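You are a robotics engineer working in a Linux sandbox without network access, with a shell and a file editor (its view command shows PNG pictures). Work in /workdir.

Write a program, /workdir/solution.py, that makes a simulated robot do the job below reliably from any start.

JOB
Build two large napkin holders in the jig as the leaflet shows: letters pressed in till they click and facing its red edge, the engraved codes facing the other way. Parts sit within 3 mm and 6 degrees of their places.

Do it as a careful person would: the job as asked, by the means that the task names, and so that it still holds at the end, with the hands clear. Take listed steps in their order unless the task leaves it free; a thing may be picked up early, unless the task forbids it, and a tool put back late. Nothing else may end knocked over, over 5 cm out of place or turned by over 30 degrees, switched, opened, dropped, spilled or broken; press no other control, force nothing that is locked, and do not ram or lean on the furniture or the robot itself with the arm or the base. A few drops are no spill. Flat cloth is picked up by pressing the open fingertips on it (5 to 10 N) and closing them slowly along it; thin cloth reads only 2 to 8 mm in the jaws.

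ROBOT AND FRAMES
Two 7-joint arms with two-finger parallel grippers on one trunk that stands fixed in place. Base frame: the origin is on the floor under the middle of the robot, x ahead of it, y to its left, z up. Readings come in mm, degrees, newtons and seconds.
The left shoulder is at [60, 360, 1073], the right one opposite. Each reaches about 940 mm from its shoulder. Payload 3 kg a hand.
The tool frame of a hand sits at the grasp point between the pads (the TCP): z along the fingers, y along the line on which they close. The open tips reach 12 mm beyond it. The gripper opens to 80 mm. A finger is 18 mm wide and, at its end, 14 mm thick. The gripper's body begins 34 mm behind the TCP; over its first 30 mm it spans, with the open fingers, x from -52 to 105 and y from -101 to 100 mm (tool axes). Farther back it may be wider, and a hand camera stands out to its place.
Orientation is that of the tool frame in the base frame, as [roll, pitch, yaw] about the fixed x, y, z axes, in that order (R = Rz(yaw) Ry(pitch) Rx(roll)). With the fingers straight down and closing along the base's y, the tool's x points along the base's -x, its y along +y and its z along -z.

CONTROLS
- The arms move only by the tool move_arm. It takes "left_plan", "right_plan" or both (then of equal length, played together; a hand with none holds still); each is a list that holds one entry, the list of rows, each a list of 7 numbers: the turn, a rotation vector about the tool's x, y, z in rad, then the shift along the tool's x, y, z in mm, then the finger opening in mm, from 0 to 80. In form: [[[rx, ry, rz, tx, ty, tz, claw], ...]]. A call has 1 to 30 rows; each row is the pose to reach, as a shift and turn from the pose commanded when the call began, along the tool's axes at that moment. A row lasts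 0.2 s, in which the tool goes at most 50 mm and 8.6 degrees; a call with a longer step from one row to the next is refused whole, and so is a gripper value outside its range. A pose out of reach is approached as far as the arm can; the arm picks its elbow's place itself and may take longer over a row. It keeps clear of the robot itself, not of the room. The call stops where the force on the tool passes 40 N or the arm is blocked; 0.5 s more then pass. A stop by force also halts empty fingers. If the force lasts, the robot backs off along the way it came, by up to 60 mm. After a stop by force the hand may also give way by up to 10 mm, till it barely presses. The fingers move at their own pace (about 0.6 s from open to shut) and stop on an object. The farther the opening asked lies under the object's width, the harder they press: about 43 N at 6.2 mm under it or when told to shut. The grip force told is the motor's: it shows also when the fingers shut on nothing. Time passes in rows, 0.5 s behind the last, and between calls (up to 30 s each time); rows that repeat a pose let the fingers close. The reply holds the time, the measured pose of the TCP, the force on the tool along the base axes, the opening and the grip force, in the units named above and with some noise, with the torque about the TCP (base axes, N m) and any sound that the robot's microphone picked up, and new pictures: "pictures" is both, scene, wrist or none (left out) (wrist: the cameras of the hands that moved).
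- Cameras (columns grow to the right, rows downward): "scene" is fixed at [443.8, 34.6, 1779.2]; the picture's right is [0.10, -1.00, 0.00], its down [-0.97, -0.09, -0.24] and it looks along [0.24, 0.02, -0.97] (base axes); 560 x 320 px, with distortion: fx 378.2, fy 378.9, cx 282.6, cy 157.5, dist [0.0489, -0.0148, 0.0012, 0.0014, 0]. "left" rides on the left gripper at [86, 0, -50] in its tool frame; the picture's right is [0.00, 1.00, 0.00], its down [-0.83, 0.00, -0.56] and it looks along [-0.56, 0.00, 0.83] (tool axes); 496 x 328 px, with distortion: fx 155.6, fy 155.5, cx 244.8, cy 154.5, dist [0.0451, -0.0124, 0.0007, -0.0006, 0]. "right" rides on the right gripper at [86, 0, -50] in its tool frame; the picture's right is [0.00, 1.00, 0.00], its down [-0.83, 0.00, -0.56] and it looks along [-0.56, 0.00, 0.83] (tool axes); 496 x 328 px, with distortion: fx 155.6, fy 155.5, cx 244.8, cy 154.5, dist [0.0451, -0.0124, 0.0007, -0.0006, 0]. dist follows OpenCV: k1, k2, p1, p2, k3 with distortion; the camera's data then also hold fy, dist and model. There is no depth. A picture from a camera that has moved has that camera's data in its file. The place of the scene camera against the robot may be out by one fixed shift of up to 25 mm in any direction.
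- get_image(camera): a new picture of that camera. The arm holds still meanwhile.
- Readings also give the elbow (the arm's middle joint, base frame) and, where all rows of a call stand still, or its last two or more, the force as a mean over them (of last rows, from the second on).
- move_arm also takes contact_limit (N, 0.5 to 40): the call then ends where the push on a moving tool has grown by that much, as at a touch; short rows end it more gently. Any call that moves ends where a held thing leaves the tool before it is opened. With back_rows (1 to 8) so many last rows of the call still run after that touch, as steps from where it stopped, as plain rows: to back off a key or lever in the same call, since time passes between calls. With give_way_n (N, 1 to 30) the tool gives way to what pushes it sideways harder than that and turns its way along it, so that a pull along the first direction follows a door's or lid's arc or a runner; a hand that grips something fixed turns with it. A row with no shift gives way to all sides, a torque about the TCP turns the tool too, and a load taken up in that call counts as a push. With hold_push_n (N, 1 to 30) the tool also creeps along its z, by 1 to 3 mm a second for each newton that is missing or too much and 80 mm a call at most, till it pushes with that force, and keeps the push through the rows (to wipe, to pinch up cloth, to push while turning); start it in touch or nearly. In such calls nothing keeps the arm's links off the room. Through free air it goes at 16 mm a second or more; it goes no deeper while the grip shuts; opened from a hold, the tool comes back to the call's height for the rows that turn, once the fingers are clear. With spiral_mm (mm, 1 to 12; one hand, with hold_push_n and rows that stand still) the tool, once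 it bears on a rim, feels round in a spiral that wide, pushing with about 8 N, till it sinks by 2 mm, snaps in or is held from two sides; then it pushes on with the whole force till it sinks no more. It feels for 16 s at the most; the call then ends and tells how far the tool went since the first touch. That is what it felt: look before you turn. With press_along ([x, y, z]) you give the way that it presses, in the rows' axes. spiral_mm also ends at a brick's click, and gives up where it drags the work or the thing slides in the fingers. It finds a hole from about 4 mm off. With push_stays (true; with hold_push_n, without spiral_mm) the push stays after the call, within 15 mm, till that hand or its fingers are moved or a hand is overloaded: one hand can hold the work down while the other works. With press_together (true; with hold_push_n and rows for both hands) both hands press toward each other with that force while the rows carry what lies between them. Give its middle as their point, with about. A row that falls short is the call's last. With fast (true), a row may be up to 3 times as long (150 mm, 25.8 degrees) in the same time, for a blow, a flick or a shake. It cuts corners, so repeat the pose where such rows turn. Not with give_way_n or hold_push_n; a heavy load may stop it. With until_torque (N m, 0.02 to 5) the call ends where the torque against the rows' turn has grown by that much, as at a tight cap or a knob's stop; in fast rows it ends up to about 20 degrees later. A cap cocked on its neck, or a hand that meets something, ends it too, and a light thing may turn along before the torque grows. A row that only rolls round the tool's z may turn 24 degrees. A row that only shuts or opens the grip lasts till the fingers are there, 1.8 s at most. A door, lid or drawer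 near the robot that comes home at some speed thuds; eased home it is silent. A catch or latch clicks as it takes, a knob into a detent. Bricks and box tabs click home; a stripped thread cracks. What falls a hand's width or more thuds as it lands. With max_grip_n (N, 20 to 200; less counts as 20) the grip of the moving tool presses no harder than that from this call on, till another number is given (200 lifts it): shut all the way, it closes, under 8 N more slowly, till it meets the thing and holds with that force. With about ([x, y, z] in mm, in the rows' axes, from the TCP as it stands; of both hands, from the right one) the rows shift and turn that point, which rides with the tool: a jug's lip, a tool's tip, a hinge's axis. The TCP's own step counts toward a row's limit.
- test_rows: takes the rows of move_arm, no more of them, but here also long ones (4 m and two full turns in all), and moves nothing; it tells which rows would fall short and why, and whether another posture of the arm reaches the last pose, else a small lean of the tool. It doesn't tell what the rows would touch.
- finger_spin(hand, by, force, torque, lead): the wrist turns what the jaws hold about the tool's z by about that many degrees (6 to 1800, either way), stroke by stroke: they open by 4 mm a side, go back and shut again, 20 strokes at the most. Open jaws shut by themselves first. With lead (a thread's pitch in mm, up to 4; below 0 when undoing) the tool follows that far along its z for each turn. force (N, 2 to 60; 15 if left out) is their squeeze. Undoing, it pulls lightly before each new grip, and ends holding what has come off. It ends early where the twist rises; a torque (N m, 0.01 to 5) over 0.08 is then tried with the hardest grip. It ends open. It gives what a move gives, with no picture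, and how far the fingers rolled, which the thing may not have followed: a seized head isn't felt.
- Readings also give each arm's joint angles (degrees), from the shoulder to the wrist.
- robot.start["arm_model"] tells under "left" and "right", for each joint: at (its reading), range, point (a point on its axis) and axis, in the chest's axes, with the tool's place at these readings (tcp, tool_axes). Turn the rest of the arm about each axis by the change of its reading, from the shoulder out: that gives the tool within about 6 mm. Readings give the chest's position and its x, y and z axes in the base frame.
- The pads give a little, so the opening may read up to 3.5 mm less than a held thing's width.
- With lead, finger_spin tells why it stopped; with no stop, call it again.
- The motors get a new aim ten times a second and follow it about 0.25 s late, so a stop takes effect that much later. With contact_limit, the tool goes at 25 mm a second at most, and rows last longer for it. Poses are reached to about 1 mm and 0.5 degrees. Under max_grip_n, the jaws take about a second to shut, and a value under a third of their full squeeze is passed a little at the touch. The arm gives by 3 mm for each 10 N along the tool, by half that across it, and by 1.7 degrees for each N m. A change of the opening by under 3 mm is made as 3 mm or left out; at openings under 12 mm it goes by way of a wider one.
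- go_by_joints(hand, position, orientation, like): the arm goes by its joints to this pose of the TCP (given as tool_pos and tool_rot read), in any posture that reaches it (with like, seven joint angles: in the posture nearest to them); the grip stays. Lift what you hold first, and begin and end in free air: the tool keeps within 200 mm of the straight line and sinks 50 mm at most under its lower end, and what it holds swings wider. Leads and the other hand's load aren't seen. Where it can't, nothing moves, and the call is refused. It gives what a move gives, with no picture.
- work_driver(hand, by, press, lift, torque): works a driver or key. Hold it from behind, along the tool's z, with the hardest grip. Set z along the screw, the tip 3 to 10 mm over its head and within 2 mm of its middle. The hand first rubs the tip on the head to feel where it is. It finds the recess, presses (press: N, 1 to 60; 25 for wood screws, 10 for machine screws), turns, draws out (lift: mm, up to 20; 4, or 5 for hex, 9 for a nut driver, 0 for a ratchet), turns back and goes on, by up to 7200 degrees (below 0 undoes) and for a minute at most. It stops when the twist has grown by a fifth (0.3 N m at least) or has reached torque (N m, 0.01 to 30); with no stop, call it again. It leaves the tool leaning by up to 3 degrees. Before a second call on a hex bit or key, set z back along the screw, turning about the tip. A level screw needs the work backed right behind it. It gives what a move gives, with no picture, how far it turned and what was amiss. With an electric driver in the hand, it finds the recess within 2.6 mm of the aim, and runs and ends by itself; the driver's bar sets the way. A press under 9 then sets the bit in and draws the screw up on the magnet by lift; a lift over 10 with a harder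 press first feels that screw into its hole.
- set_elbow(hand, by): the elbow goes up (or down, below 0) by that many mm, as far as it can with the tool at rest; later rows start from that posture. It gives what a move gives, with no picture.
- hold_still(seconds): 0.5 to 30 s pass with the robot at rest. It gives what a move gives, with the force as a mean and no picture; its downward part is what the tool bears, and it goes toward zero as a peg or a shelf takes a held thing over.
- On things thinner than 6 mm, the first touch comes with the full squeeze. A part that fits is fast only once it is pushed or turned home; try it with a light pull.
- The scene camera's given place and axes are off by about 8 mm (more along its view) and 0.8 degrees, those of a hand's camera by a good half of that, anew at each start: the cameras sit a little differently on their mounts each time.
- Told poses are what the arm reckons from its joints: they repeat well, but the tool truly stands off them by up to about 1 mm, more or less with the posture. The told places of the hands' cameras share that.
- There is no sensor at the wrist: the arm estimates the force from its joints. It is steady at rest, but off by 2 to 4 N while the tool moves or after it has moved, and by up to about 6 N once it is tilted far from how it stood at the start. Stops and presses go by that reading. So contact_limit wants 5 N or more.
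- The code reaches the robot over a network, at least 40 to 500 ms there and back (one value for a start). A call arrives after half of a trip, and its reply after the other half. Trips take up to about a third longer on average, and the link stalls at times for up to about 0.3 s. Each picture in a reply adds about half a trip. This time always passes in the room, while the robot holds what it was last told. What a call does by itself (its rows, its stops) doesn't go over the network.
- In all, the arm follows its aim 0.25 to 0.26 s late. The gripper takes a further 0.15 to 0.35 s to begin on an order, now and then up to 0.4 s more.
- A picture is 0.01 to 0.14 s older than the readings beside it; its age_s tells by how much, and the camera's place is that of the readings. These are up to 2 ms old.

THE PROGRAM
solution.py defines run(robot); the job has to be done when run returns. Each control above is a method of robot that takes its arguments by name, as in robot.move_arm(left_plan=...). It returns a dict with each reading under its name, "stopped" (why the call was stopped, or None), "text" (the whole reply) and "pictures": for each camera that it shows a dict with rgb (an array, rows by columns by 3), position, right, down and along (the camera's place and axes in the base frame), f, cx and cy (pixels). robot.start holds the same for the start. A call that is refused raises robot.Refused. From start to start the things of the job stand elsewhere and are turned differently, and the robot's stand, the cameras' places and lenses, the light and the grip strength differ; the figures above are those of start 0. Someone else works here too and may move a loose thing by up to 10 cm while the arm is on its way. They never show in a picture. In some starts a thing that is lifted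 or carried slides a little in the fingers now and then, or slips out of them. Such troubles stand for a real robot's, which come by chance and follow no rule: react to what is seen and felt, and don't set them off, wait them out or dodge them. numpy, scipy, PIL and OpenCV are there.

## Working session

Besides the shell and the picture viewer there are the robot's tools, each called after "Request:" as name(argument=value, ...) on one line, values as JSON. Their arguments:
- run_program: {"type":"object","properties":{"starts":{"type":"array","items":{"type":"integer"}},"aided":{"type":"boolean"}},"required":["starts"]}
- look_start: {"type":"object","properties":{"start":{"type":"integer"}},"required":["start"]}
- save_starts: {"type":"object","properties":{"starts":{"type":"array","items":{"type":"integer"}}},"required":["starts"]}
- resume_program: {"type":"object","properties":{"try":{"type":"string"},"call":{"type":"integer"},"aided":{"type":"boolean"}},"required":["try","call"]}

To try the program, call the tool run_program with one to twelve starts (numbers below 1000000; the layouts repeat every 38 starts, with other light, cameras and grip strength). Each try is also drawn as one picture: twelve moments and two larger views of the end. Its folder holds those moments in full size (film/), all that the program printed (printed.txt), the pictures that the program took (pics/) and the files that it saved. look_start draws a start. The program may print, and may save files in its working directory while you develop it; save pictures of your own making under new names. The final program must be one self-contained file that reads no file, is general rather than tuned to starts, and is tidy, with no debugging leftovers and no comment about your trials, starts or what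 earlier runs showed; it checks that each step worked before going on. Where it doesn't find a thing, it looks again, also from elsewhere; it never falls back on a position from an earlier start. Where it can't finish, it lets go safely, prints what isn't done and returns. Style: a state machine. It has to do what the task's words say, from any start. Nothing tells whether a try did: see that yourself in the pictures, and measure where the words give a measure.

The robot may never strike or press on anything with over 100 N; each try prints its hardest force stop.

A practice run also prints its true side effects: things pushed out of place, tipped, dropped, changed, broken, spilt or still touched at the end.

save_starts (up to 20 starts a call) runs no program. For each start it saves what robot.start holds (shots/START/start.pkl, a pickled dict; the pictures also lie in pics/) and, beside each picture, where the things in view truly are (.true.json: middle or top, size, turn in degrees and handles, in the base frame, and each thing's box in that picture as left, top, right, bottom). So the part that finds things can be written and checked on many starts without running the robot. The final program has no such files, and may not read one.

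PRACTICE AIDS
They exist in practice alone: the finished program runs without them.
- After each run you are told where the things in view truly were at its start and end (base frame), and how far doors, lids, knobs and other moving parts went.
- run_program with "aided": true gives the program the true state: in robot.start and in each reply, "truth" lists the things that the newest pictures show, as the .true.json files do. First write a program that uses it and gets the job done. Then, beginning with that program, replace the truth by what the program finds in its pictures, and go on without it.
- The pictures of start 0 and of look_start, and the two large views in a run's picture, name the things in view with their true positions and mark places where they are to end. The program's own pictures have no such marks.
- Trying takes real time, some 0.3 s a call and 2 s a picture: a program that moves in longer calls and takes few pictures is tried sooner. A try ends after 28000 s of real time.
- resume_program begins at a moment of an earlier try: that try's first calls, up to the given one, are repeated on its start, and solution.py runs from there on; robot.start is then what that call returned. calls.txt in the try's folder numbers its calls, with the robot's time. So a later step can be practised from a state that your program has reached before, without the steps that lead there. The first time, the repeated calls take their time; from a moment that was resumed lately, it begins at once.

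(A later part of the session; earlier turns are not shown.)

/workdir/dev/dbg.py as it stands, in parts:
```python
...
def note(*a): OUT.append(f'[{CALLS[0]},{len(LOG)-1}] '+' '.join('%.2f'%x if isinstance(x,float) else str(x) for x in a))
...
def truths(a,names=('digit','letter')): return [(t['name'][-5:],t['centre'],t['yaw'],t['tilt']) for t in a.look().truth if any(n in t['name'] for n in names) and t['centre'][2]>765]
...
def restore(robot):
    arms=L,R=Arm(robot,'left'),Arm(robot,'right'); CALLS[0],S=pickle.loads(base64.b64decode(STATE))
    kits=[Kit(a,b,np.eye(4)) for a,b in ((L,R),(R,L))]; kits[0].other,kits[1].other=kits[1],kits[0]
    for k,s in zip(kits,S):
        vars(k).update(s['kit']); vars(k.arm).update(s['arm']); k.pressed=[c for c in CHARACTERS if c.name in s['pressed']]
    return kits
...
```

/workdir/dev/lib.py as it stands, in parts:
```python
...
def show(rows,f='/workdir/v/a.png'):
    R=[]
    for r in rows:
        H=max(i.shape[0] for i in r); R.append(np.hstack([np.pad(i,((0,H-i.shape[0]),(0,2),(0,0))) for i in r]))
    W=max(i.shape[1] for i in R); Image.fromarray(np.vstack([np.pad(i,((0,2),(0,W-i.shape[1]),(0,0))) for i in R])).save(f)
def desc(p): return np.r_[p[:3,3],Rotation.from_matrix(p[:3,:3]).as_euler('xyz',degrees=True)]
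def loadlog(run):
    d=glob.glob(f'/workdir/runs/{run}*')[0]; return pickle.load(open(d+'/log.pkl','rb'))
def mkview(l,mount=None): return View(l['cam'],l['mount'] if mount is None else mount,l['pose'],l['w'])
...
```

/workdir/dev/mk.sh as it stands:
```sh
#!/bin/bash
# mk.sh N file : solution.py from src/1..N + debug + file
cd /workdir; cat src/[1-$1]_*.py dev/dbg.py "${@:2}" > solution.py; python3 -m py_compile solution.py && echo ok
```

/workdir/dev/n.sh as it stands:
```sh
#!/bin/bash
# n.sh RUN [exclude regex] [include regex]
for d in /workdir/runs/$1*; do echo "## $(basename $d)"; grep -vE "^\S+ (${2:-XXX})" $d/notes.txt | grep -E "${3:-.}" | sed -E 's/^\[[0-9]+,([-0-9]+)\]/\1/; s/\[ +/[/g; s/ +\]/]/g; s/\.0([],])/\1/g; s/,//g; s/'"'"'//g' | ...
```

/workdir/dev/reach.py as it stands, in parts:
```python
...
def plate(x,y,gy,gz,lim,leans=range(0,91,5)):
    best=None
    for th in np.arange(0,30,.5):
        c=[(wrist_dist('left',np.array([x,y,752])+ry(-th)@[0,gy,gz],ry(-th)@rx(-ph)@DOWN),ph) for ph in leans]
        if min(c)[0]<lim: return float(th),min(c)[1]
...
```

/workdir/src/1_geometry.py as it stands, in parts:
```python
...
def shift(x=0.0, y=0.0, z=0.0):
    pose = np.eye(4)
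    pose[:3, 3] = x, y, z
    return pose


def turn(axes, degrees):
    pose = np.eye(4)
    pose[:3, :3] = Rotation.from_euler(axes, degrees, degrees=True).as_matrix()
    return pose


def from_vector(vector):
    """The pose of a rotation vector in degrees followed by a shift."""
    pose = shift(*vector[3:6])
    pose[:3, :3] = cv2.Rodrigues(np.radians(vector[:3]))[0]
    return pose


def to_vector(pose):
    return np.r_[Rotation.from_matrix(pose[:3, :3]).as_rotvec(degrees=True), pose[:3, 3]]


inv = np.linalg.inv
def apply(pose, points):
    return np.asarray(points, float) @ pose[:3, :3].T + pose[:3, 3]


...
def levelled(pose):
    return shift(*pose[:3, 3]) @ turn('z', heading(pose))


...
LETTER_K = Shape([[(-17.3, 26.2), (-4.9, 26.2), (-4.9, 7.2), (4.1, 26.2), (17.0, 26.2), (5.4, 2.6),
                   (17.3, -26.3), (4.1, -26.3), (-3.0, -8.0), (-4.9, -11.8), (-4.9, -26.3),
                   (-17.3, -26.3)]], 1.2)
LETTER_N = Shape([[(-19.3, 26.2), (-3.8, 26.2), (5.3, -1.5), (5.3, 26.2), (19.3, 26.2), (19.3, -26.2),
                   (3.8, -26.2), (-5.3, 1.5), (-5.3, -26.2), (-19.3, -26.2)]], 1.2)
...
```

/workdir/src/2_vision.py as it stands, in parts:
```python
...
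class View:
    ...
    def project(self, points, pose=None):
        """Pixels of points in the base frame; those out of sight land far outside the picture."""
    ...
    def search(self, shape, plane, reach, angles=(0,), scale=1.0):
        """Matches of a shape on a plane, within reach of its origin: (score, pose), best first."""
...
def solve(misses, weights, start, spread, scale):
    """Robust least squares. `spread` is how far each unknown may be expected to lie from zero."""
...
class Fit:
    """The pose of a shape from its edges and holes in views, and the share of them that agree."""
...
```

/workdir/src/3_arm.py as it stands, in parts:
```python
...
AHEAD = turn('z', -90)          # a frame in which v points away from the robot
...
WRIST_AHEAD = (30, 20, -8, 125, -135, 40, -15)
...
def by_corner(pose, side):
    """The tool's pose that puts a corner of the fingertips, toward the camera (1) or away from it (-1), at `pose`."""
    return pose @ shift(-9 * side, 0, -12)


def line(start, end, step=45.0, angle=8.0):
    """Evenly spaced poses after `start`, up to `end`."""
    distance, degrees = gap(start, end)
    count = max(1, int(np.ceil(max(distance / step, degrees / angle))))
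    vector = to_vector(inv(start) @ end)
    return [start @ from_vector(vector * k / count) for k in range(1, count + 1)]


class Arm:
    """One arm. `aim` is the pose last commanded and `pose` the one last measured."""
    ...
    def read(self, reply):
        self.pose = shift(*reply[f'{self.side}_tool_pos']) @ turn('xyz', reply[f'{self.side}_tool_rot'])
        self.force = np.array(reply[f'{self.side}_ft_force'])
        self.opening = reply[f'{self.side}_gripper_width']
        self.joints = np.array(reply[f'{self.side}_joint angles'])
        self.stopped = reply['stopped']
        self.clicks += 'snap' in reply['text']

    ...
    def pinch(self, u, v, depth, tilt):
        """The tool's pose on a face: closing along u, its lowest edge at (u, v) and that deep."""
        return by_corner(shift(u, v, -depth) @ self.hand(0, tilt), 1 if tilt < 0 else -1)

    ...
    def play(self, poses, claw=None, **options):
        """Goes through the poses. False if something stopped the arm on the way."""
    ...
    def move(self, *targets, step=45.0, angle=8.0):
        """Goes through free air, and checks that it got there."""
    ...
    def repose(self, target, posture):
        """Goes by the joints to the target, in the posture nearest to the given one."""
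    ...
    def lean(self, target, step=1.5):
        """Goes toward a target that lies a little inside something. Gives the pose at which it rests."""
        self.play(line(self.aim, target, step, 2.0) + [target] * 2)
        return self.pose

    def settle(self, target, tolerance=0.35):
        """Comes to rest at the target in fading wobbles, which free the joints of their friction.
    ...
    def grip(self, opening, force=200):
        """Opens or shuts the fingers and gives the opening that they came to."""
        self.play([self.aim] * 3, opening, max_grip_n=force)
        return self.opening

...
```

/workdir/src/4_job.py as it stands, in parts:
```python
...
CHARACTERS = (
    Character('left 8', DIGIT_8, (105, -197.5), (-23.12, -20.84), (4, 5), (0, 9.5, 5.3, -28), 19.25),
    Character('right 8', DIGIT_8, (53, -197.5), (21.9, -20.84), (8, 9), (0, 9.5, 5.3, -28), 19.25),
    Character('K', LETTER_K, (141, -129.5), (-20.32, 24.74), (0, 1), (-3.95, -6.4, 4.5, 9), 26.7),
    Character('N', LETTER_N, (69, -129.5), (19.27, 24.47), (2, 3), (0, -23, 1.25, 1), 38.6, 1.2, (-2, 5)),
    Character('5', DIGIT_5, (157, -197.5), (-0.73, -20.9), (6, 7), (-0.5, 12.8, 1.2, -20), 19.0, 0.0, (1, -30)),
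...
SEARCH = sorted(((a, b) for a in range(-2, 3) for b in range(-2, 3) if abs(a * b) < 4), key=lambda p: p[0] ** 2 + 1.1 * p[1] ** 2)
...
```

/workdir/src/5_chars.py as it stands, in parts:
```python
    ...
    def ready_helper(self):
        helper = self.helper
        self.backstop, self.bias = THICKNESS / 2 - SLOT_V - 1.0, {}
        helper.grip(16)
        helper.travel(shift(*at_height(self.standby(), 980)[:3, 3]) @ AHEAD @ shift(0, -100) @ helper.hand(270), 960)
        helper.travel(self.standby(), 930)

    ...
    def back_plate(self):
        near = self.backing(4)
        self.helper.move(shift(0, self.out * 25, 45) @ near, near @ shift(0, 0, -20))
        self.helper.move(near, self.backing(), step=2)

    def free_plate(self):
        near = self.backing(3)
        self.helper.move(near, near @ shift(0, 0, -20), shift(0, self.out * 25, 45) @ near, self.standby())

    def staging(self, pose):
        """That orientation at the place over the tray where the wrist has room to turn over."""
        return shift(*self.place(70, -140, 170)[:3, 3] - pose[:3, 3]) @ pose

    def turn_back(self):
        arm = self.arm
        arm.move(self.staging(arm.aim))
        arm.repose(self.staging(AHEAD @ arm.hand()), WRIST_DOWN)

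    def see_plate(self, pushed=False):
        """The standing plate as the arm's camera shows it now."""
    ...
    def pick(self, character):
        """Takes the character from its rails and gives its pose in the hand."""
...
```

```bash
cd /workdir; W=260 dev/n.sh 055 'settle|plate' .
```

```text
## 055_start20
1 left 8 [0.26 0.13 0.36 0.36 0.01 0.03] 0.93 0.86
1 touch 0.18 [-3.8 -1. 8.1]
1 grip [0. -0.18 -0.01 0.14 0.12 -0.] 19.20 0.00
1 q [40.9 28.7 -10.3 110.6 -118.2 29. -37.3] 4.60 [0.22 -0.1 -0.23 -0.04 0.32 -0.01]
1 q [34.5 45.3 -8.4 102. -135.4 31.6 -20.2]
4 before [(eight [775 72 784] -90 90)] 18.00
4 push 7 w 8.00 
5 entry 0.00 0.00 [-0.17 0.11 0.13 0.2 0.55 9.82] [0.48 0.29 0.18 0.14 0.47 10.16] 18.00 [-6.8 2.8 1.6]
7 before [(eight [774 73 784] -90 90)] 18.00
7 push 5 w 8.00 
8 entry -1.20 0.00 [0.1 -0.12 0.05 -0.97 0.39 9.62] [0.4 -0.19 0.09 -0.35 0.35 10.03] 18.00 [-5.2 0.5 2.4]
10 before [(eight [775 71 784] -90 90)] 18.00
10 push 6 w 8.00 
11 entry 1.20 0.00 [-0.11 0.07 -0.05 1.8 0.02 11.22] [0.34 0.19 -0.08 1.52 0.01 11.37] 18.00 [-6.4 1.8 1.8]
13 before [(eight [774 73 783] -90 90)] 18.00
13 push 8 w 8.00 
14 entry 0.00 -1.20 [-0.07 0.06 -0. 0.34 -1.45 11.11] [0.39 0.13 0.01 0.02 -1.45 11.49] 18.00 [-8. 1.8 1.5]
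16 before [(eight [774 72 786] -90 89)] 18.00
16 push 1 4 5 w 6.00 
17 entry 0.00 1.20 [-0.01 0.07 -0.01 0.06 1.38 7.22] [0.23 0.2 0.33 -0.25 0.8 8.02] 18.00 [-5.2 -0.9 0.4]
17 push 8 8 10 13 15 w 1.00 
18 deep [-0.21 0.15 -0.1 0.03 1.06 5.45] [0.65 0.25 0.01 -0.47 1.03 6.5] [-15.1 3.4 3.3]
20 hang 5.50 [-0.05 1.37 6.04] [-0.5 1.28 6.75] [-4.6 0.7 -0.7] [(eight [777 73 784] -89 91)]
22 hang 6.00 [-0.34 1.4 6.31] [-0.56 1.75 6.68] [-0.7 -0.1 1.2] [(eight [778 73 784] -89 91)]
24 hang 6.50 [-0.05 2. 6.21] [-0.31 2.36 6.78] [-1.3 0.3 0.3] []
24 q [10. 36.8 23.1 91.8 -16.8 54.8 -141.5]
26 K [0.2 -0.51 0.66 0.05 -0.08 -0.92] 0.96 0.98
26 touch -0.05 [-0.9 -1.7 4.5]
26 grip [0. -0. 0.05 -0.04 -0.23 -0.1] 25.70 21.40
26 q [60.2 39.4 -22.5 116. -133.7 70. -8.8] 4.00 [-0.08 0.09 0.01 0.27 0.22 0.02]
26 q [54.3 52.8 -22.2 109. -136.7 72.2 -0.6]
29 before [(ter k [775 70 830] -91 90)] 25.70
29 push 4 5 w 7.00 
30 entry 0.00 0.00 [0.01 0.03 0.04 0.08 -0.14 9.11] [3.07 0.15 0.19 0.15 -0.9 11.48] 25.70 [-5.4 0.5 0.7]
32 before [(ter k [774 71 830] -91 88)] 25.70
32 push 3 6 w 7.00 
33 entry -1.20 0.00 [0.1 -0.14 -0.34 -0.69 0.54 8.64] [2.69 -0.51 -0.23 -0.38 0.01 10.6] 25.70 [-5.5 -1.7 2.1]
35 before [(ter k [775 69 830] -91 88)] 25.70
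35 push 5 8 w 7.00 
36 entry 1.20 0.00 [0.1 -0.01 0.11 1.36 0.35 8.94] [3.16 -0.41 0.2 0.86 -0.23 11.17] 25.70 [-7.5 0.9 1.9]
38 before [(ter k [774 70 828] -91 87)] 25.70
38 push 4 6 w 7.00 
39 entry 0.00 -1.20 [0.09 0.07 0.15 0.13 -1.12 8.56] [3.33 -0.24 0.29 -0.02 -2.1 11.47] 25.70 [-6.4 1. 1.8]
41 before [(ter k [774 70 831] -91 87)] 25.70
41 push 2 4 4 5 w 5.00 
42 entry 0.00 1.20 [-0.03 -0.04 -0.34 -0.12 0.61 6.39] [2.48 -0.13 -0.2 -0.59 0.5 8.89] 25.40 [-5.2 4. 1.9]
42 push 7 9 9 10 12 12 w -1.00 click 
43 deep [0.27 0.17 -0.4 -0.23 0.11 2.18] [5.21 -0.19 -0.25 -0.72 -0.18 6.93] [-12.4 3.5 4.5]
45 hang 5.50 [-0.38 0.15 4.98] [-0.65 0.12 7.17] [0.6 2.5 0.1] [(ter k [781 71 830] -91 89)]
47 hang 6.00 [-0.47 1.1 5.28] [-0.61 1.03 6.99] [-0.7 1.6 0.] [(ter k [781 71 830] -91 89)]
49 hang 6.50 [-0.52 1.12 6.] [-0.98 1.18 7.1] [1.3 0.6 1.4] [(ter k [780 70 830] -91 89)]
51 hang 7.00 [-0.41 0.85 6.69] [-0.83 1.02 7.57] [0.8 1.2 3.4] [(ter k [780 70 830] -90 90)]
53 hang 7.50 [-0.35 0.91 7.17] [-0.86 0.89 7.13] [1. 1.5 1.3] [(ter k [779 70 830] -90 90)]
55 hang 8.00 [-0.57 1.34 7.7] [-0.8 1.18 7.51] [0.4 2.3 1.2] [(ter k [779 70 830] -90 90)]
57 hang 8.50 [-0.22 1.24 7.77] [-0.63 1.18 7.73] [0. 1.3 0.3] [(ter k [779 70 830] -90 90)]
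59 hang 9.00 [-0.03 0.98 8.06] [-0.32 0.71 7.5] [0.7 1.7 3.2] [(ter k [779 70 830] -90 90)]
61 hang 9.50 [-0.27 0.94 8.69] [-0.92 0.71 8.66] [0.3 1.7 0.2] [(ter k [779 70 830] -90 90)]
61 q [8.9 37.1 24.3 91.7 -17.6 55. -140.7]
```

```bash
cd /workdir; cat > dev/p2.py <<'E'
exec(open('/workdir/dev/lib.py').read())
G=loadlog('055')
def crop(i,b=(170,110,320,250),s=4):
    im=Image.fromarray(np.clip(G[i]['cam']['rgb']*1.4,0,255).astype(np.uint8)).crop(b); return np.array(im.resize((im.width*s//1,im.height*s//1),Image.BICUBIC))
show([[crop(i,s=3) for i in (16,17,18)],[crop(i,s=3) for i in (20,22,24)]])
print([t for t in G[20]['truth'] if 'eight' in t['name'] and t['centre'][2]>770], [t for t in G[20]['truth'] if 'drilled' in t['name']])
E
python3 dev/p2.py
```

```text
[{'name': 'large digit eight', 'centre': [777.0, 73.0, 784.0], 'size': [20.0, 28.0, 10.0], 'yaw': -89.0, 'tilt': 91, 'foot_top_z': [771.0, 798.0]}] [{'name': 'large drilled plate', 'centre': [782.0, -140.0, 805.0], 'size': [150.0, 112.0, 6.0], 'yaw': -90.0, 'tilt': 90, 'foot_top_z': [749.0, 861.0]}, {'name': 'large drilled plate', 'centre': [783.0, 49.0, 806.0], 'size': [150.0, 112.0, 6.0], 'yaw': -90.0, 'tilt': 90, 'foot_top_z': [749.0, 862.0]}]
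```

View /workdir/v/a.png

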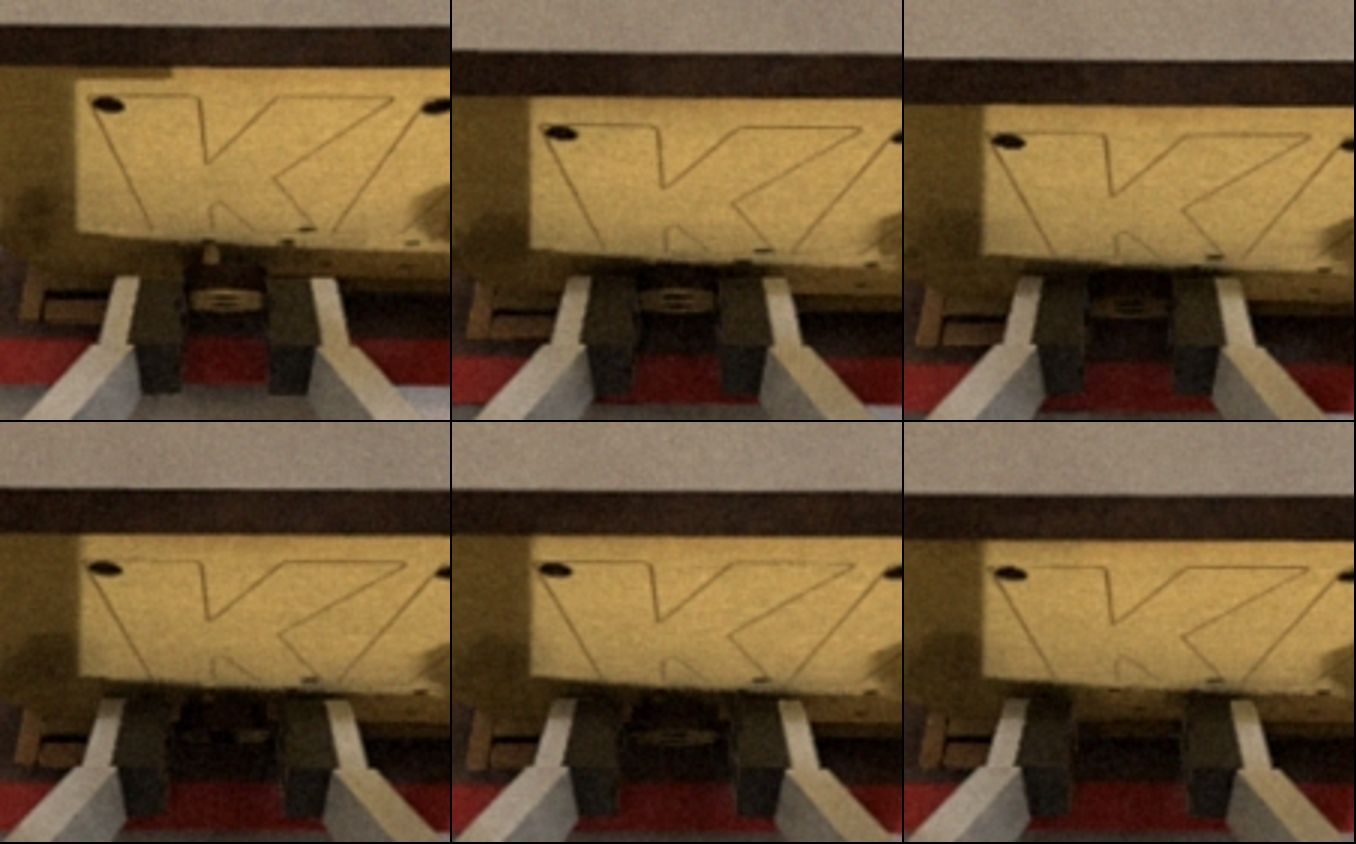

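```bash
cd /workdir; cat > dev/p2.py <<'E'
exec(open('/workdir/dev/lib.py').read())
G=loadlog('055')
def crop(i,b=(226,185,264,222),s=5):
    a=G[i]['cam']['rgb'][b[1]:b[3],b[0]:b[2]].astype(float); a=np.clip(a/np.percentile(a[8:,6:-6],99.5)*255,0,255)
    im=Image.fromarray(a.astype(np.uint8)); im=im.resize((im.width*s,im.height*s),Image.BICUBIC); d=ImageDraw.Draw(im); d.text((2,2),str(i),fill=(0,255,255))
    for y in (200,205,210,215): d.line([(0,(y-b[1]+.5)*s),(14,(y-b[1]+.5)*s)],fill=(0,255,255))
    return np.array(im)
show([[crop(i) for i in r] for r in ((2,3,4,5,6,7,8),(9,10,11,12,13,14,15),(16,17,18,19,20,21,22))])
v=mkview(G[16]); pin=Arm.pinch
class A: sign=1
hand=turn('zyx',(0,0,-28))@turn('xz',(180,90)); P=by_corner(shift(0,9.5,-5.3)@hand,1); part=G[16]['pose']@inv(P)
for p in ((0,13.85,0),(0,-13.85,0),(0,13.85,-5.5),(-3,11.5,-10),(0,13.85,1),(0,-13.85,1)): print(p,v.project(apply(part,p)))
E
python3 dev/p2.py
```

```text
(0, 13.85, 0) [243.46 208.75]
(0, -13.85, 0) [243.87 214.74]
(0, 13.85, -5.5) [243.54 199.5 ]
(-3, 11.5, -10) [239.07 193.23]
(0, 13.85, 1) [243.44 210.49]
(0, -13.85, 1) [243.86 216.15]
```

View /workdir/v/a.png

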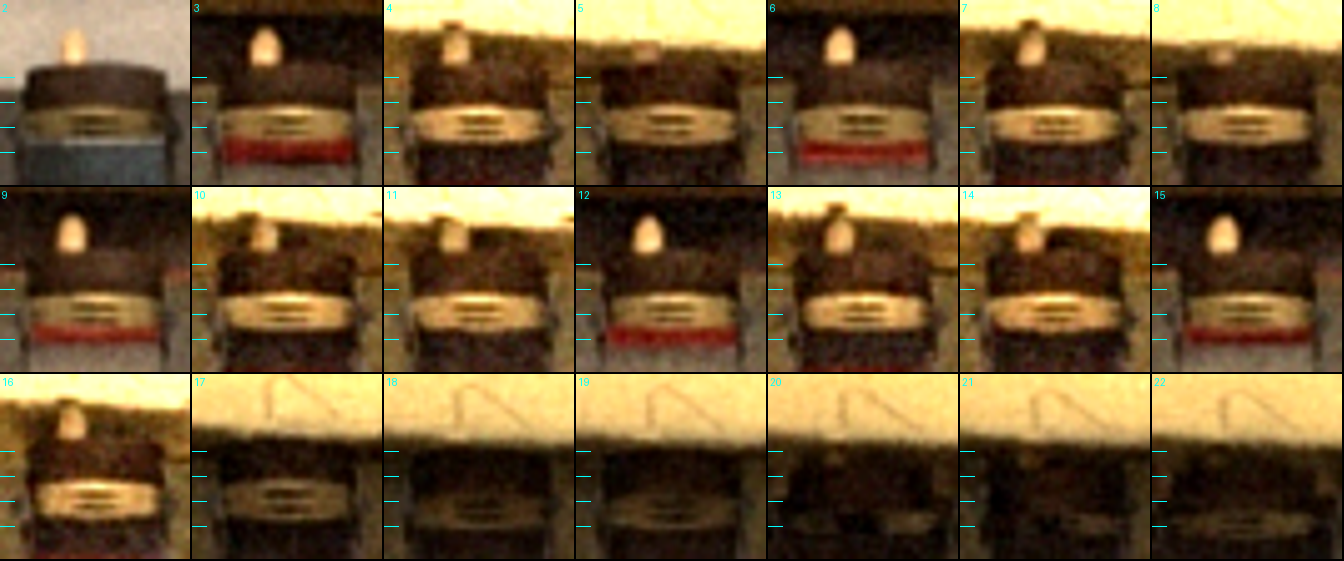

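```bash
cd /workdir; cat > dev/x6.py <<'E'
def main(robot):
    kits=restore(robot); self=k=kits[0]; arm=k.arm; k.ready_helper()
    def tr(c): return [t[1:] for t in truths(arm) if abs(t[1][1]-apply(self.plate,(*c.seat,0))[1])<6 and abs(t[1][2]-apply(self.plate,(*c.seat,0))[2])<8]
    for character in (CHARACTERS[0],CHARACTERS[1]):
        held = self.pick(character)@shift(0.4,-0.8,-1.3)
        def pose_at(w, u=0.0, v=0.0):
            return self.plate @ shift(*character.seat) @ shift(u, v, w) @ inv(held)
        def seated(plate):
            return to_vector(inv(plate @ shift(*character.seat)) @ arm.pose @ held)
        arm.move(self.staging(arm.aim))
        arm.repose(self.staging(pose_at(70)), WRIST_AHEAD)
        arm.move(pose_at(70))
        self.plate = self.see_plate()
        arm.move(pose_at(50)); self.back_plate()
        arm.grip(0,20)
        try:
          for mode in ('plain','light','side','tips') if character is CHARACTERS[0] else ('side','light','plain','tips'):
            for u, v in 0.7 * np.array(SEARCH[:9]):
                arm.move(pose_at(14, u, v), pose_at(30), step=8)
                self.plate = self.see_plate()
                arm.settle(pose_at(12.5, u, v), 0.3)
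                note('before', tr(character), arm.opening)
                rest = arm.force
                arm.lean(pose_at(8, u, v), 1); arm.lean(pose_at(6.5, u, v), 1)
                now = seated(self.see_plate(True))
                note('entry', u, v, seated(self.plate)[3:], now[3:], arm.force - rest)
                if now[5] < 8.1: break
            arm.lean(pose_at(6.8 if mode=='light' else 5,u,v),1)
            note('deep',mode,seated(self.plate)[3:],seated(self.see_plate(True))[3:],arm.force-rest)
            arm.lean(pose_at(6.8 if mode=='light' else 6,u,v),1); at=arm.aim
            if mode=='side':
                arm.play([at,shift(0,1)@at,shift(0,2)@at,shift(0,2.5)@at,shift(0,2.5)@at],character.width+3)
                note('sided',tr(character),arm.opening,arm.force-rest)
                arm.lean(at,0.3)
            else: arm.grip(character.width+3)
            for j in range(2):
                note('hang',mode,arm.opening,tr(character)); arm.play([arm.aim]*12)
            if not tr(character): break
            if mode=='tips':
                arm.grip(character.width+9); arm.move(shift(-9)@arm.aim,step=3)
                tips=self.plate@shift(*character.seat)@arm.pinch(0,4,0,-28)
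                arm.play(line(arm.aim,shift(-11)@tips,10,4),0,max_grip_n=200); arm.move(arm.aim); rest=arm.force
                arm.lean(shift(-4)@tips,1); note('tips',(tips-arm.pose)[0,3],arm.force-rest,tr(character))
                arm.lean(shift(-11)@tips,1); arm.grip(character.width+9); arm.move(at,step=3); note('after tips',tr(character)); arm.grip(0); break
            arm.grip(0,20)
        except Failed as e: note('F',e); arm.aim=arm.pose
        arm.grip(character.width+9); arm.move(shift(-9)@arm.aim,step=3); arm.move(pose_at(45)); self.free_plate(); arm.move(pose_at(70)); self.turn_back()
E
dev/mk.sh 5 dev/s.py dev/x6.py
```

```text
ok
```

Request:
resume_program(try="045_start20", call=232, aided=true)

```text
start 20: the program ran to its end; ended at 750 s after 190 calls; force stops 0; side effects: none; picture: runs/056_start20/film.png
truly, at the start (base frame, mm): large slotted foot middle [605.0, 270.0, 758.0], turned -90.0 degrees; large engraved plate middle [695.0, 270.0, 804.0], turned -90.0 degrees; large drilled plate middle [828.0, 270.0, 797.0], turned -90.0 degrees; large slotted foot middle [605.0, -360.0, 758.0], turned -90.0 degrees; large engraved plate middle [695.0, -360.0, 804.0], turned -90.0 degrees; large drilled plate middle [828.0, -360.0, 797.0], turned -90.0 degrees; large letter k middle [676.0, 96.0, 755.0], turned -90.0 degrees; large letter n middle [676.0, 24.0, 755.0], turned -90.0 degrees; large digit eight middle [608.0, 60.0, 755.0], turned -90.0 degrees; large digit five middle [608.0, 112.0, 755.0], turned -90.0 degrees; large digit eight middle [608.0, 8.0, 755.0], turned -90.0 degrees; large letter k middle [676.0, -186.0, 755.0], turned -90.0 degrees; large letter n middle [676.0, -114.0, 755.0],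 turned -90.0 degrees; large digit eight middle [608.0, -98.0, 755.0], turned -90.0 degrees; large digit five middle [608.0, -202.0, 755.0], turned -90.0 degrees; large digit eight middle [608.0, -150.0, 755.0], turned -90.0 degrees
truly, at the end (base frame, mm): large slotted foot middle [806.0, 49.0, 753.0], turned -90.0 degrees; large engraved plate middle [695.0, 270.0, 804.0], turned -90.0 degrees; large drilled plate middle [782.0, -140.0, 805.0], turned -90.0 degrees; large slotted foot middle [805.0, -140.0, 753.0], turned -90.0 degrees; large engraved plate middle [695.0, -360.0, 804.0], turned -90.0 degrees; large drilled plate middle [783.0, 49.0, 805.0], turned -90.0 degrees; large letter k middle [676.0, 96.0, 755.0], turned -90.0 degrees; large letter n middle [676.0, 24.0, 755.0], turned -90.0 degrees; large digit eight middle [725.0, 71.0, 750.0], turned 159.0 degrees; large digit five middle [608.0, 112.0, 755.0], turned -90.0 degrees; large digit eight middle [722.0, 32.0, 749.0], turned 109.0 degrees; large letter k middle [676.0, -186.0, 755.0], turned -90.0 degrees; large letter n middle [676.0, -114.0, 755.0], turned -90.0 degrees; large digit eight middle [608.0, -98.0, 755.0], turned -90.0 degrees; large digit five middle [608.0, -202.0, 755.0], turned -90.0 degrees; large digit eight middle [608.0, -150.0, 755.0], turned -90.0 degrees
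ALL DONE
```

```bash
cd /workdir; W=200 dev/n.sh 056 'settle|plate' .
```

```text
## 056_start20
1 left 8 [0.21 0. 0.31 0.2 -0.04 -0.] 0.92 0.88
1 touch -0.07 [-4.2 -0.3 8.3]
1 grip [-0. -0.09 0.31 0.32 0.3 -0.1] 19.20 0.00
4 before [([773 72 785] -90 90)] 18.00
5 entry 0.00 0.00 [0.13 0.18 6.99] [-0.02 -0.02 7.19] [-0.8 0.7 0.]
6 deep plain [-0.07 -0.04 6.41] [0.04 -0.03 6.48] [-5.6 1.3 0.9]
7 hang plain 21.80 [([778 73 784] -90 91)]
8 hang plain 21.80 [([777 73 784] -89 91)]
11 before [([771 72 784] -90 93)] 18.00
12 entry 0.00 0.00 [-0.27 0.17 6.59] [-0.21 -0.01 6.71] [-2.3 -0.1 0.2]
13 deep light [-0.17 0.17 6.59] [-0.06 -0.04 6.75] [-2.3 -0.1 0.2]
14 hang light 22.10 [([777 73 784] -88 91)]
15 hang light 22.10 [([777 73 784] -88 91)]
18 before [([771 72 785] -89 92)] 18.00
19 entry 0.00 0.00 [-0.47 -0.01 6.45] [-0.41 0.23 6.26] [0.6 0.4 0.4]
20 deep side [-0.4 0.09 5.95] [-0.31 0.13 6.09] [-2.8 0.7 0.4]
21 sided [([777 73 784] -91 90)] 22.10 [0.7 -1.5 -0.6]
22 hang side 22.10 [([777 73 784] -90 91)]
23 hang side 22.10 [([777 73 784] -90 91)]
26 before [([771 73 784] -90 92)] 18.00
27 entry 0.00 0.00 [0.28 0.13 6.65] [0.17 0.09 6.64] [-1. -1.1 1.2]
28 deep tips [0.37 0.24 5.54] [-0.04 0.12 5.41] [-1.3 -1.2 0.7]
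29 hang tips 22.10 [([778 73 784] -89 91)]
30 hang tips 22.10 [([777 73 784] -90 91)]
32 tips 7.64 [-7.5 1.3 0.4] [([779 73 785] -90 89)]
33 after tips [([778 73 784] -90 91)]
35 right 8 [0.31 0.25 0.34 0.28 0.02 0.06] 0.92 0.89
35 touch -0.09 [-3.3 0.2 8.1]
35 grip [0. -0. -0.07 -0.24 0.03 -0.] 19.20 0.20
38 before [([773 27 784] -90 90)] 17.80
39 entry 0.00 0.00 [0.34 -0.2 6.48] [-0.01 -0.58 6.71] [-2. -1.9 0.9]
40 deep side [0.34 -0.1 6.28] [-0.2 -0.69 7.13] [-5.6 -0.7 1.7]
41 sided [([779 28 784] -91 91)] 21.80 [-1.6 -2.3 1.2]
42 hang side 21.80 [([778 28 784] -89 91)]
43 hang side 21.80 [([777 28 784] -88 91)]
46 before [] 0.00
47 entry 0.00 0.00 [0.09 0.15 6.05] [0.27 0.01 6.11] [-2.7 -1.3 -3.1]
48 deep light [0.19 0.25 6.05] [0.36 0.17 6.06] [-2.8 -1.4 -3.1]
49 hang light 22.10 []
50 hang light 22.10 []
```

```bash
cd /workdir; cat > dev/p2.py <<'E'
exec(open('/workdir/dev/lib.py').read())
hand=turn('zyx',(0,0,-28))@turn('xz',(180,90)); P=by_corner(shift(0,9.5,-5.3)@hand,1)
rows=[]
def crop(l,t,b=(226,185,264,222),s=5):
    v=mkview(l); c=v.project(apply(l['pose']@inv(P),(0,0,-3))).round().astype(int); b=(c[0]-19,c[1]-20,c[0]+19,c[1]+16)
    a=l['cam']['rgb'][b[1]:b[3],b[0]:b[2]].astype(float); a=np.clip(a/np.percentile(a[8:,6:-6],99.5)*255,0,255)
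    im=Image.fromarray(a.astype(np.uint8)); im=im.resize((im.width*s,im.height*s),Image.BICUBIC); d=ImageDraw.Draw(im); d.text((2,2),t,fill=(0,255,255))
    for p in ((0,13.85,0),(0,-13.85,0),(-3,11.5,-10)):
        x,y=(v.project(apply(l['pose']@inv(P),p))-b[:2]+.5)*s; d.line([(x-6,y),(x+6,y)],fill=(0,255,255))
    return np.array(im)
for run in ('052_start27','052_start7','052_start20','052_start17'):
    G=loadlog(run); I=[i for i,l in enumerate(G) if 17<l['w']<19.5 and l['side']=='left'][:12]
    rows.append([crop(G[i],f'{run[9:]}:{i} {G[i]["w"]}') for i in (I[:3]+I[6:10] if len(I)>9 else I)])
show(rows)
E
python3 dev/p2.py
```

```text
(no output)
```

View /workdir/v/a.png

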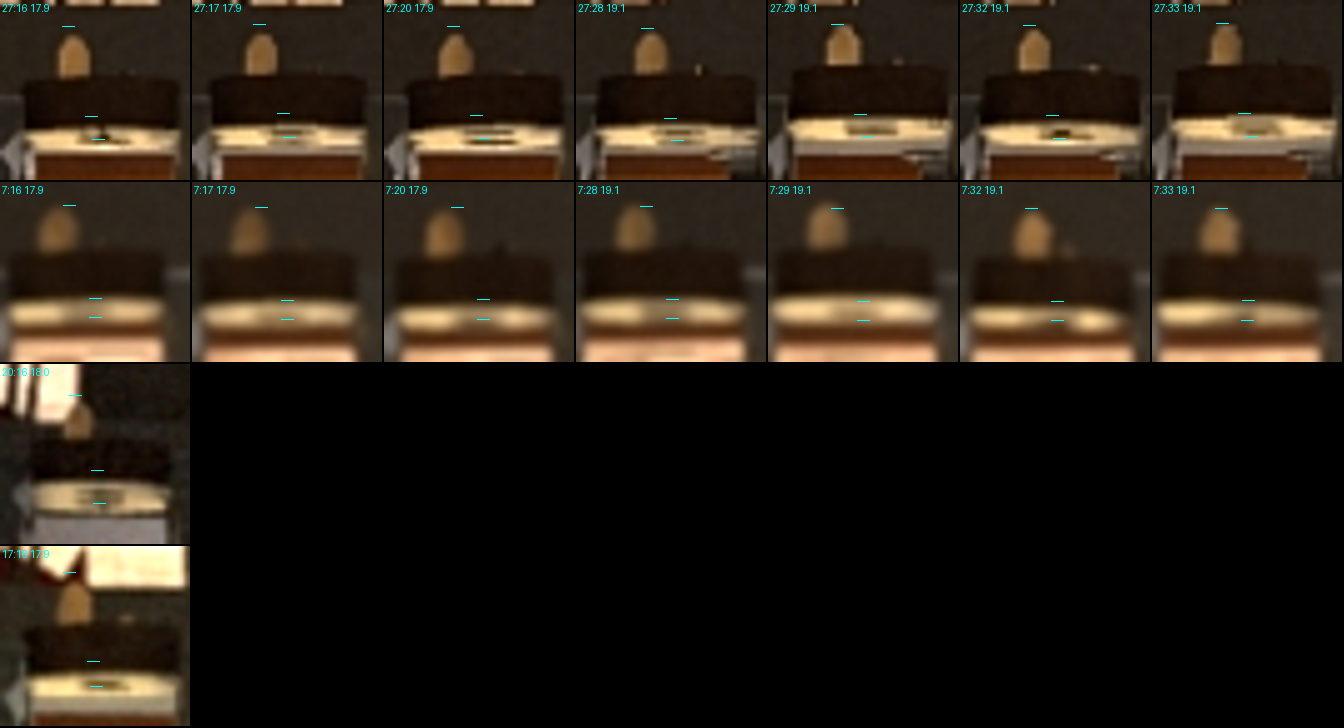

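```bash
cd /workdir; cat > dev/p3.py <<'E'
exec(open('/workdir/dev/lib.py').read())
hand=turn('zyx',(0,0,-28))@turn('xz',(180,90))
def crop(l,t,P,b=(215,180,275,235),s=4):
    v=mkview(l)
    a=l['cam']['rgb'][b[1]:b[3],b[0]:b[2]].astype(float); a=np.clip(a/np.percentile(a[8:,6:-6],99.5)*255,0,255)
    im=Image.fromarray(a.astype(np.uint8)); im=im.resize((im.width*s,im.height*s),Image.BICUBIC); d=ImageDraw.Draw(im); d.text((2,2),t,fill=(0,255,255))
    for p in ((0,13.85,0),(0,-13.85,0),(-3,11.5,-10)):
        x,y=(v.project(apply(l['pose']@inv(P),p))-b[:2]+.5)*s; d.line([(x-6,y),(x+6,y)],fill=(0,255,255))
    print(t,to_vector(l['mount']),l['w'])
    return np.array(im)
P=by_corner(shift(0,9.5,-5.3)@hand,1); P2=by_corner(shift(0,8,-4.8)@hand,1)
A=loadlog('052_start20');B=loadlog('055');C=loadlog('048');D=loadlog('056')
show([[crop(A[16],'052',P),crop(B[2],'055',P),crop(D[2],'056',P),crop(D[36],'056 r',P),crop(C[2],'048',P2)]])
E
python3 dev/p3.py
```

```text
052 [ 0.21 -0.37 -0.23  0.57 -0.15 -7.  ] 18.0
055 [ 0.2  -0.39 -0.22  0.64 -0.2  -6.94] 19.2
056 [ 0.2  -0.39 -0.22  0.64 -0.2  -6.94] 19.2
056 r [ 0.2  -0.39 -0.22  0.64 -0.2  -6.94] 19.2
048 [ 0.2  -0.39 -0.22  0.64 -0.2  -6.94] 17.8
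```

View /workdir/v/a.png

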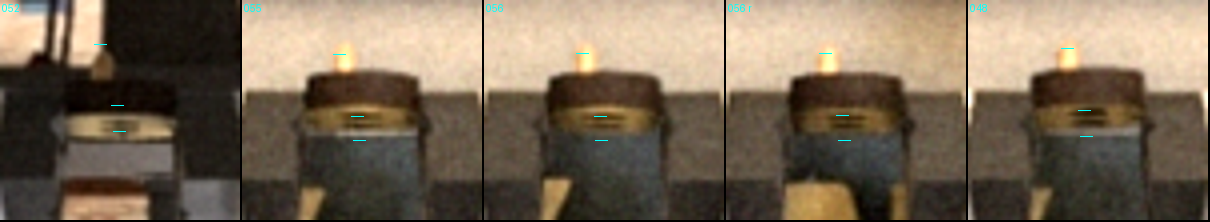

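```bash
cd /workdir; cat > dev/p3.py <<'E'
exec(open('/workdir/dev/lib.py').read())
for run,I in (('052_start20',(3,4,14,15,16)),('055',(0,1,2,3,4,5,16,17,25,26,27,28,29))):
    G=loadlog(run)
    for i in I:
        l=G[i]; v=mkview(l); print(run,i,desc(inv(l['pose'])@v.told),desc(l['pose']).round())
print(G[0]['cam'].keys())
E
python3 dev/p3.py
```

```text
052_start20 3 [ 87.21   0.69 -50.73 -34.16   0.05  89.97] [606.  11. 794. 180. -20.   0.]
052_start20 4 [ 87.2    0.64 -51.15 -34.09  -0.04  90.03] [631.  62. 828. 180.   5.   0.]
052_start20 14 [ 86.35   0.4  -51.66 -34.11  -0.    90.02] [542.  60. 818. 180.  28.   0.]
052_start20 15 [ 86.93   0.7  -51.63 -34.13   0.    90.  ] [584.  59. 818. 180.  28.   0.]
052_start20 16 [ 86.79   0.56 -51.67 -34.12  -0.05  90.07] [ 615.   59.  800. -180.   28.    0.]
055 0 [ 86.84   0.42 -51.58 -34.09   0.02  90.02] [ 541.   60.  818. -180.   28.    0.]
055 1 [ 86.8    0.22 -51.45 -34.15   0.01  90.  ] [ 584.   60.  818. -180.   28.    0.]
055 2 [ 87.23   0.77 -50.01 -34.17   0.06  90.04] [702.  72. 791. 180. -62.   0.]
055 3 [ 87.33   0.37 -49.83 -34.19   0.05  90.01] [743.  72. 792. 180. -62.   0.]
055 4 [ 87.1    0.47 -49.82 -34.18   0.06  90.02] [760.  72. 792. 180. -62.   0.]
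055 5 [ 87.12   0.3  -49.58 -34.15   0.09  90.02] [762.  72. 792. 180. -62.   0.]
055 16 [ 87.12   0.66 -49.77 -34.17   0.09  90.03] [ 760.   72.  794. -180.  -62.   -0.]
055 17 [ 87.17   0.46 -49.89 -34.12  -0.01  90.01] [ 764.   72.  794. -180.  -62.   -1.]
055 25 [ 87.16   0.41 -51.17 -34.16   0.01  89.99] [600.  95. 822. 180.  -9.  -0.]
055 26 [ 86.73   0.83 -50.93 -34.06   0.06  90.03] [644.  96. 807. 180.  -9.  -1.]
055 27 [ 86.37   0.38 -49.37 -34.16   0.07  89.97] [ 702.   73.  832.   -1.  -81. -179.]
055 28 [ 86.52   0.63 -49.51 -34.18   0.07  89.98] [744.  74. 831.   1. -81. 178.]
055 29 [ 86.37   0.72 -49.39 -34.17  -0.03  89.98] [760.  74. 831.   1. -80. 178.]
dict_keys(['position', 'right', 'down', 'along', 'f', 'cx', 'cy', 'fy', 'dist', 'model', 'age_s', 'rgb'])
```

```bash
cd /workdir; cat > dev/p4.py <<'E'
exec(open('/workdir/dev/lib.py').read())
NOM=shift(86,0,-50)@turn('xyz',(-34.14,0,90))
def cal(sightings,loose):
    poses = {shape: levelled(fit.pose) for shape, _, fit in sightings}
    views = list(dict.fromkeys(view for _, view, _ in sightings))
    def misses(x):
        mount, *errors = [from_vector(vector) for vector in x[1:].reshape(-1, 6)]
        things = {shape: pose @ error for (shape, pose), error in zip(poses.items(), errors)}
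        cameras = {view: view.told @ error @ mount for view, error in zip(views, errors[len(poses):])}
        return np.concatenate([view.misses(fit.marks[0], things[shape], cameras[view]) for shape, view, fit in sightings]) - x[0]
    spread = (0.5,) + (0.4, 0.4, 0.4, 4, 4, 4) + (0.1, 0.1, 10, 10, 10, 10) * len(poses) + tuple(loose*np.array((0.07, 0.07, 0.07, 0.35, 0.35, 0.35))) * len(views)
    x = np.zeros(len(spread))
    for scale in (20.0, 0.7):
        x = solve(misses, 0.2 * np.concatenate([fit.marks[0][3] for *_, fit in sightings]), x, spread, scale)
    X=x[1:].reshape(-1,6)
    return X[0],np.median(np.abs(misses(x))),X[3:,3:].std(),[(p@from_vector(e))[:3,3] for p,e in zip(poses.values(),X[1:3])]
for run,F,cy in (('041_start20',605,-45),('041_start27',555,5),('041_start7',555,105),('041_start17',655,55),('041_start36',505,-45)):
    G=loadlog(run)
    for side,sg in (('left',1),('right',-1)):
        I=[i for i,l in enumerate(G) if l['side']==side and np.allclose(l['mount'],np.eye(4)) and l['pose'][2,3]<950][:11]
        if len(I)<11: continue
        letters={LETTER_K:shift(F+71,cy+sg*141,760.3)@AHEAD,LETTER_N:shift(F+71,cy+sg*69,760.3)@AHEAD}
        d=np.array([mkview(G[i]).told[:3,3]-(G[i]['pose']@NOM)[:3,3] for i in I]); print(run,side,'cam-tcp base',d.mean(0),d.std(0))
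        for mode in ('cam','tcp'):
            S=[]
            for i in I:
                v=mkview(G[i])
                if mode=='tcp': v.told=G[i]['pose']@NOM
                for shape,place in letters.items():
                    fit=Fit(shape,[v],v.search(shape,place,20)[0][1],(0.7,0.7,10,10,10,5))
                    if fit.share>0.6: S.append((shape,v,fit))
            m,sc,pe,P=cal(S,1); m2,sc2,_,_=cal(S,0.02)
            print('   ',mode,m,'view err %.2f rigid scatter %.3f'%(pe,sc2),*[p-q[:3,3] for p,q in zip(P,letters.values())])
E
time python3 dev/p4.py
```

```text
041_start20 left cam-tcp base [ 1.14 -0.5   0.89] [0.15 0.12 0.16]
    cam [ 0.18 -0.32 -0.44 -0.03  1.08 -1.34] view err 0.10 rigid scatter 0.166 [-3.37  0.06 -4.15] [-2.81  0.48 -3.37]
    tcp [ 0.16 -0.31 -0.43 -0.02  1.13 -1.36] view err 0.12 rigid scatter 0.179 [-4.65  0.55 -5.03] [-4.    0.89 -4.16]
041_start20 right cam-tcp base [-0.83  0.57  0.48] [0.18 0.16 0.18]
    cam [-0.78  0.1  -0.33  0.03  0.63 -1.47] view err 0.14 rigid scatter 0.137 [-0.27 -1.95 -4.36] [-0.33 -1.64 -3.94]
    tcp [-0.84  0.07 -0.24 -0.02  0.6  -1.44] view err 0.12 rigid scatter 0.133 [ 0.42 -2.51 -4.81] [ 0.42 -2.15 -4.38]
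041_start27 left cam-tcp base [-0.37 -0.48  0.72] [0.13 0.2  0.15]
    cam [-0.11  0.02 -0.01 -0.05 -0.04  0.04] view err 0.12 rigid scatter 0.123 [-1.77  2.8   5.09] [-1.71  2.76  5.19]
    tcp [-0.11  0.03 -0.13 -0.06 -0.07  0.03] view err 0.11 rigid scatter 0.113 [-1.47  3.15  4.37] [-1.31  3.14  4.51]
041_start27 right cam-tcp base [0.62 0.51 0.22] [0.17 0.17 0.19]
    cam [ 0.3   0.14  0.67  0.18  1.12 -1.37] view err 0.18 rigid scatter 0.139 [-5.34 -1.82 -8.05] [-4.87 -1.11 -7.1 ]
    tcp [ 0.31  0.15  0.56  0.19  1.13 -1.41] view err 0.19 rigid scatter 0.134 [-5.97 -2.44 -8.23] [-5.53 -1.73 -7.29]
041_start7 left cam-tcp base [-0.17  0.98  0.92] [0.17 0.25 0.23]
    cam [ 0.52  0.17  0.06 -0.1   0.26 -0.07] view err 0.11 rigid scatter 0.159 [-1.3   1.28  7.21] [-1.05  1.64  7.45]
    tcp [ 0.5   0.02  0.13 -0.03  0.32 -0.07] view err 0.11 rigid scatter 0.184 [-0.84  0.61  6.45] [-0.92  1.16  6.59]
041_start7 right cam-tcp base [ 0.49 -0.98  0.47] [0.19 0.12 0.11]
    cam [-0.19 -0.01  0.01  0.02  0.94 -1.41] view err 0.23 rigid scatter 0.169 [ 3.77 -1.63  1.51] [ 3.87 -1.42  1.87]
    tcp [-0.2  -0.04 -0.08  0.01  1.   -1.43] view err 0.21 rigid scatter 0.180 [ 3.17 -0.56  1.  ] [ 3.33 -0.3   1.41]
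041_start17 left cam-tcp base [-0.44 -0.69  0.77] [0.17 0.1  0.11]
    cam [-0.08 -0.16 -0.48  0.02 -0.13  0.2 ] view err 0.14 rigid scatter 0.158 [-0.79  0.16  5.03] [-0.52 -0.    5.46]
    tcp [-0.03 -0.14 -0.46  0.02 -0.06  0.17] view err 0.14 rigid scatter 0.133 [-0.4   0.95  4.21] [-0.18  0.76  4.69]
041_start17 right cam-tcp base [0.99 0.63 0.51] [0.13 0.14 0.1 ]
    cam [-0.21 -0.55  0.16  0.38  0.84 -1.48] view err 0.09 rigid scatter 0.132 [1.35 3.14 5.28] [1.92 3.42 6.26]
    tcp [-0.18 -0.48  0.16  0.36  0.86 -1.46] view err 0.10 rigid scatter 0.140 [0.31 2.41 4.79] [0.91 2.69 5.8 ]
041_start36 left cam-tcp base [0.24 0.8  0.81] [0.17 0.29 0.18]
    cam [ 0.11  0.4   0.23 -0.3   1.13 -1.4 ] view err 0.10 rigid scatter 0.131 [ 3.44 -1.82 -1.57] [ 4.06 -1.48 -0.96]
    tcp [ 0.03  0.33  0.23 -0.4   1.08 -1.42] view err 0.14 rigid scatter 0.177 [ 3.09 -2.41 -2.29] [ 3.8  -2.12 -1.63]
041_start36 right cam-tcp base [ 0.09 -0.8   0.36] [0.15 0.17 0.21]
    cam [ 0.03  0.28  0.44  0.22  0.94 -1.24] view err 0.25 rigid scatter 0.167 [-3.07  4.09 -0.25] [-2.75  4.2   0.9 ]
    tcp [ 0.03  0.32  0.49  0.26  0.96 -1.34] view err 0.25 rigid scatter 0.175 [-2.93  4.68 -0.41] [-2.83  4.64  0.5 ]
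real	0m33.676s
user	0m54.986s
sys	0m0.445s
```

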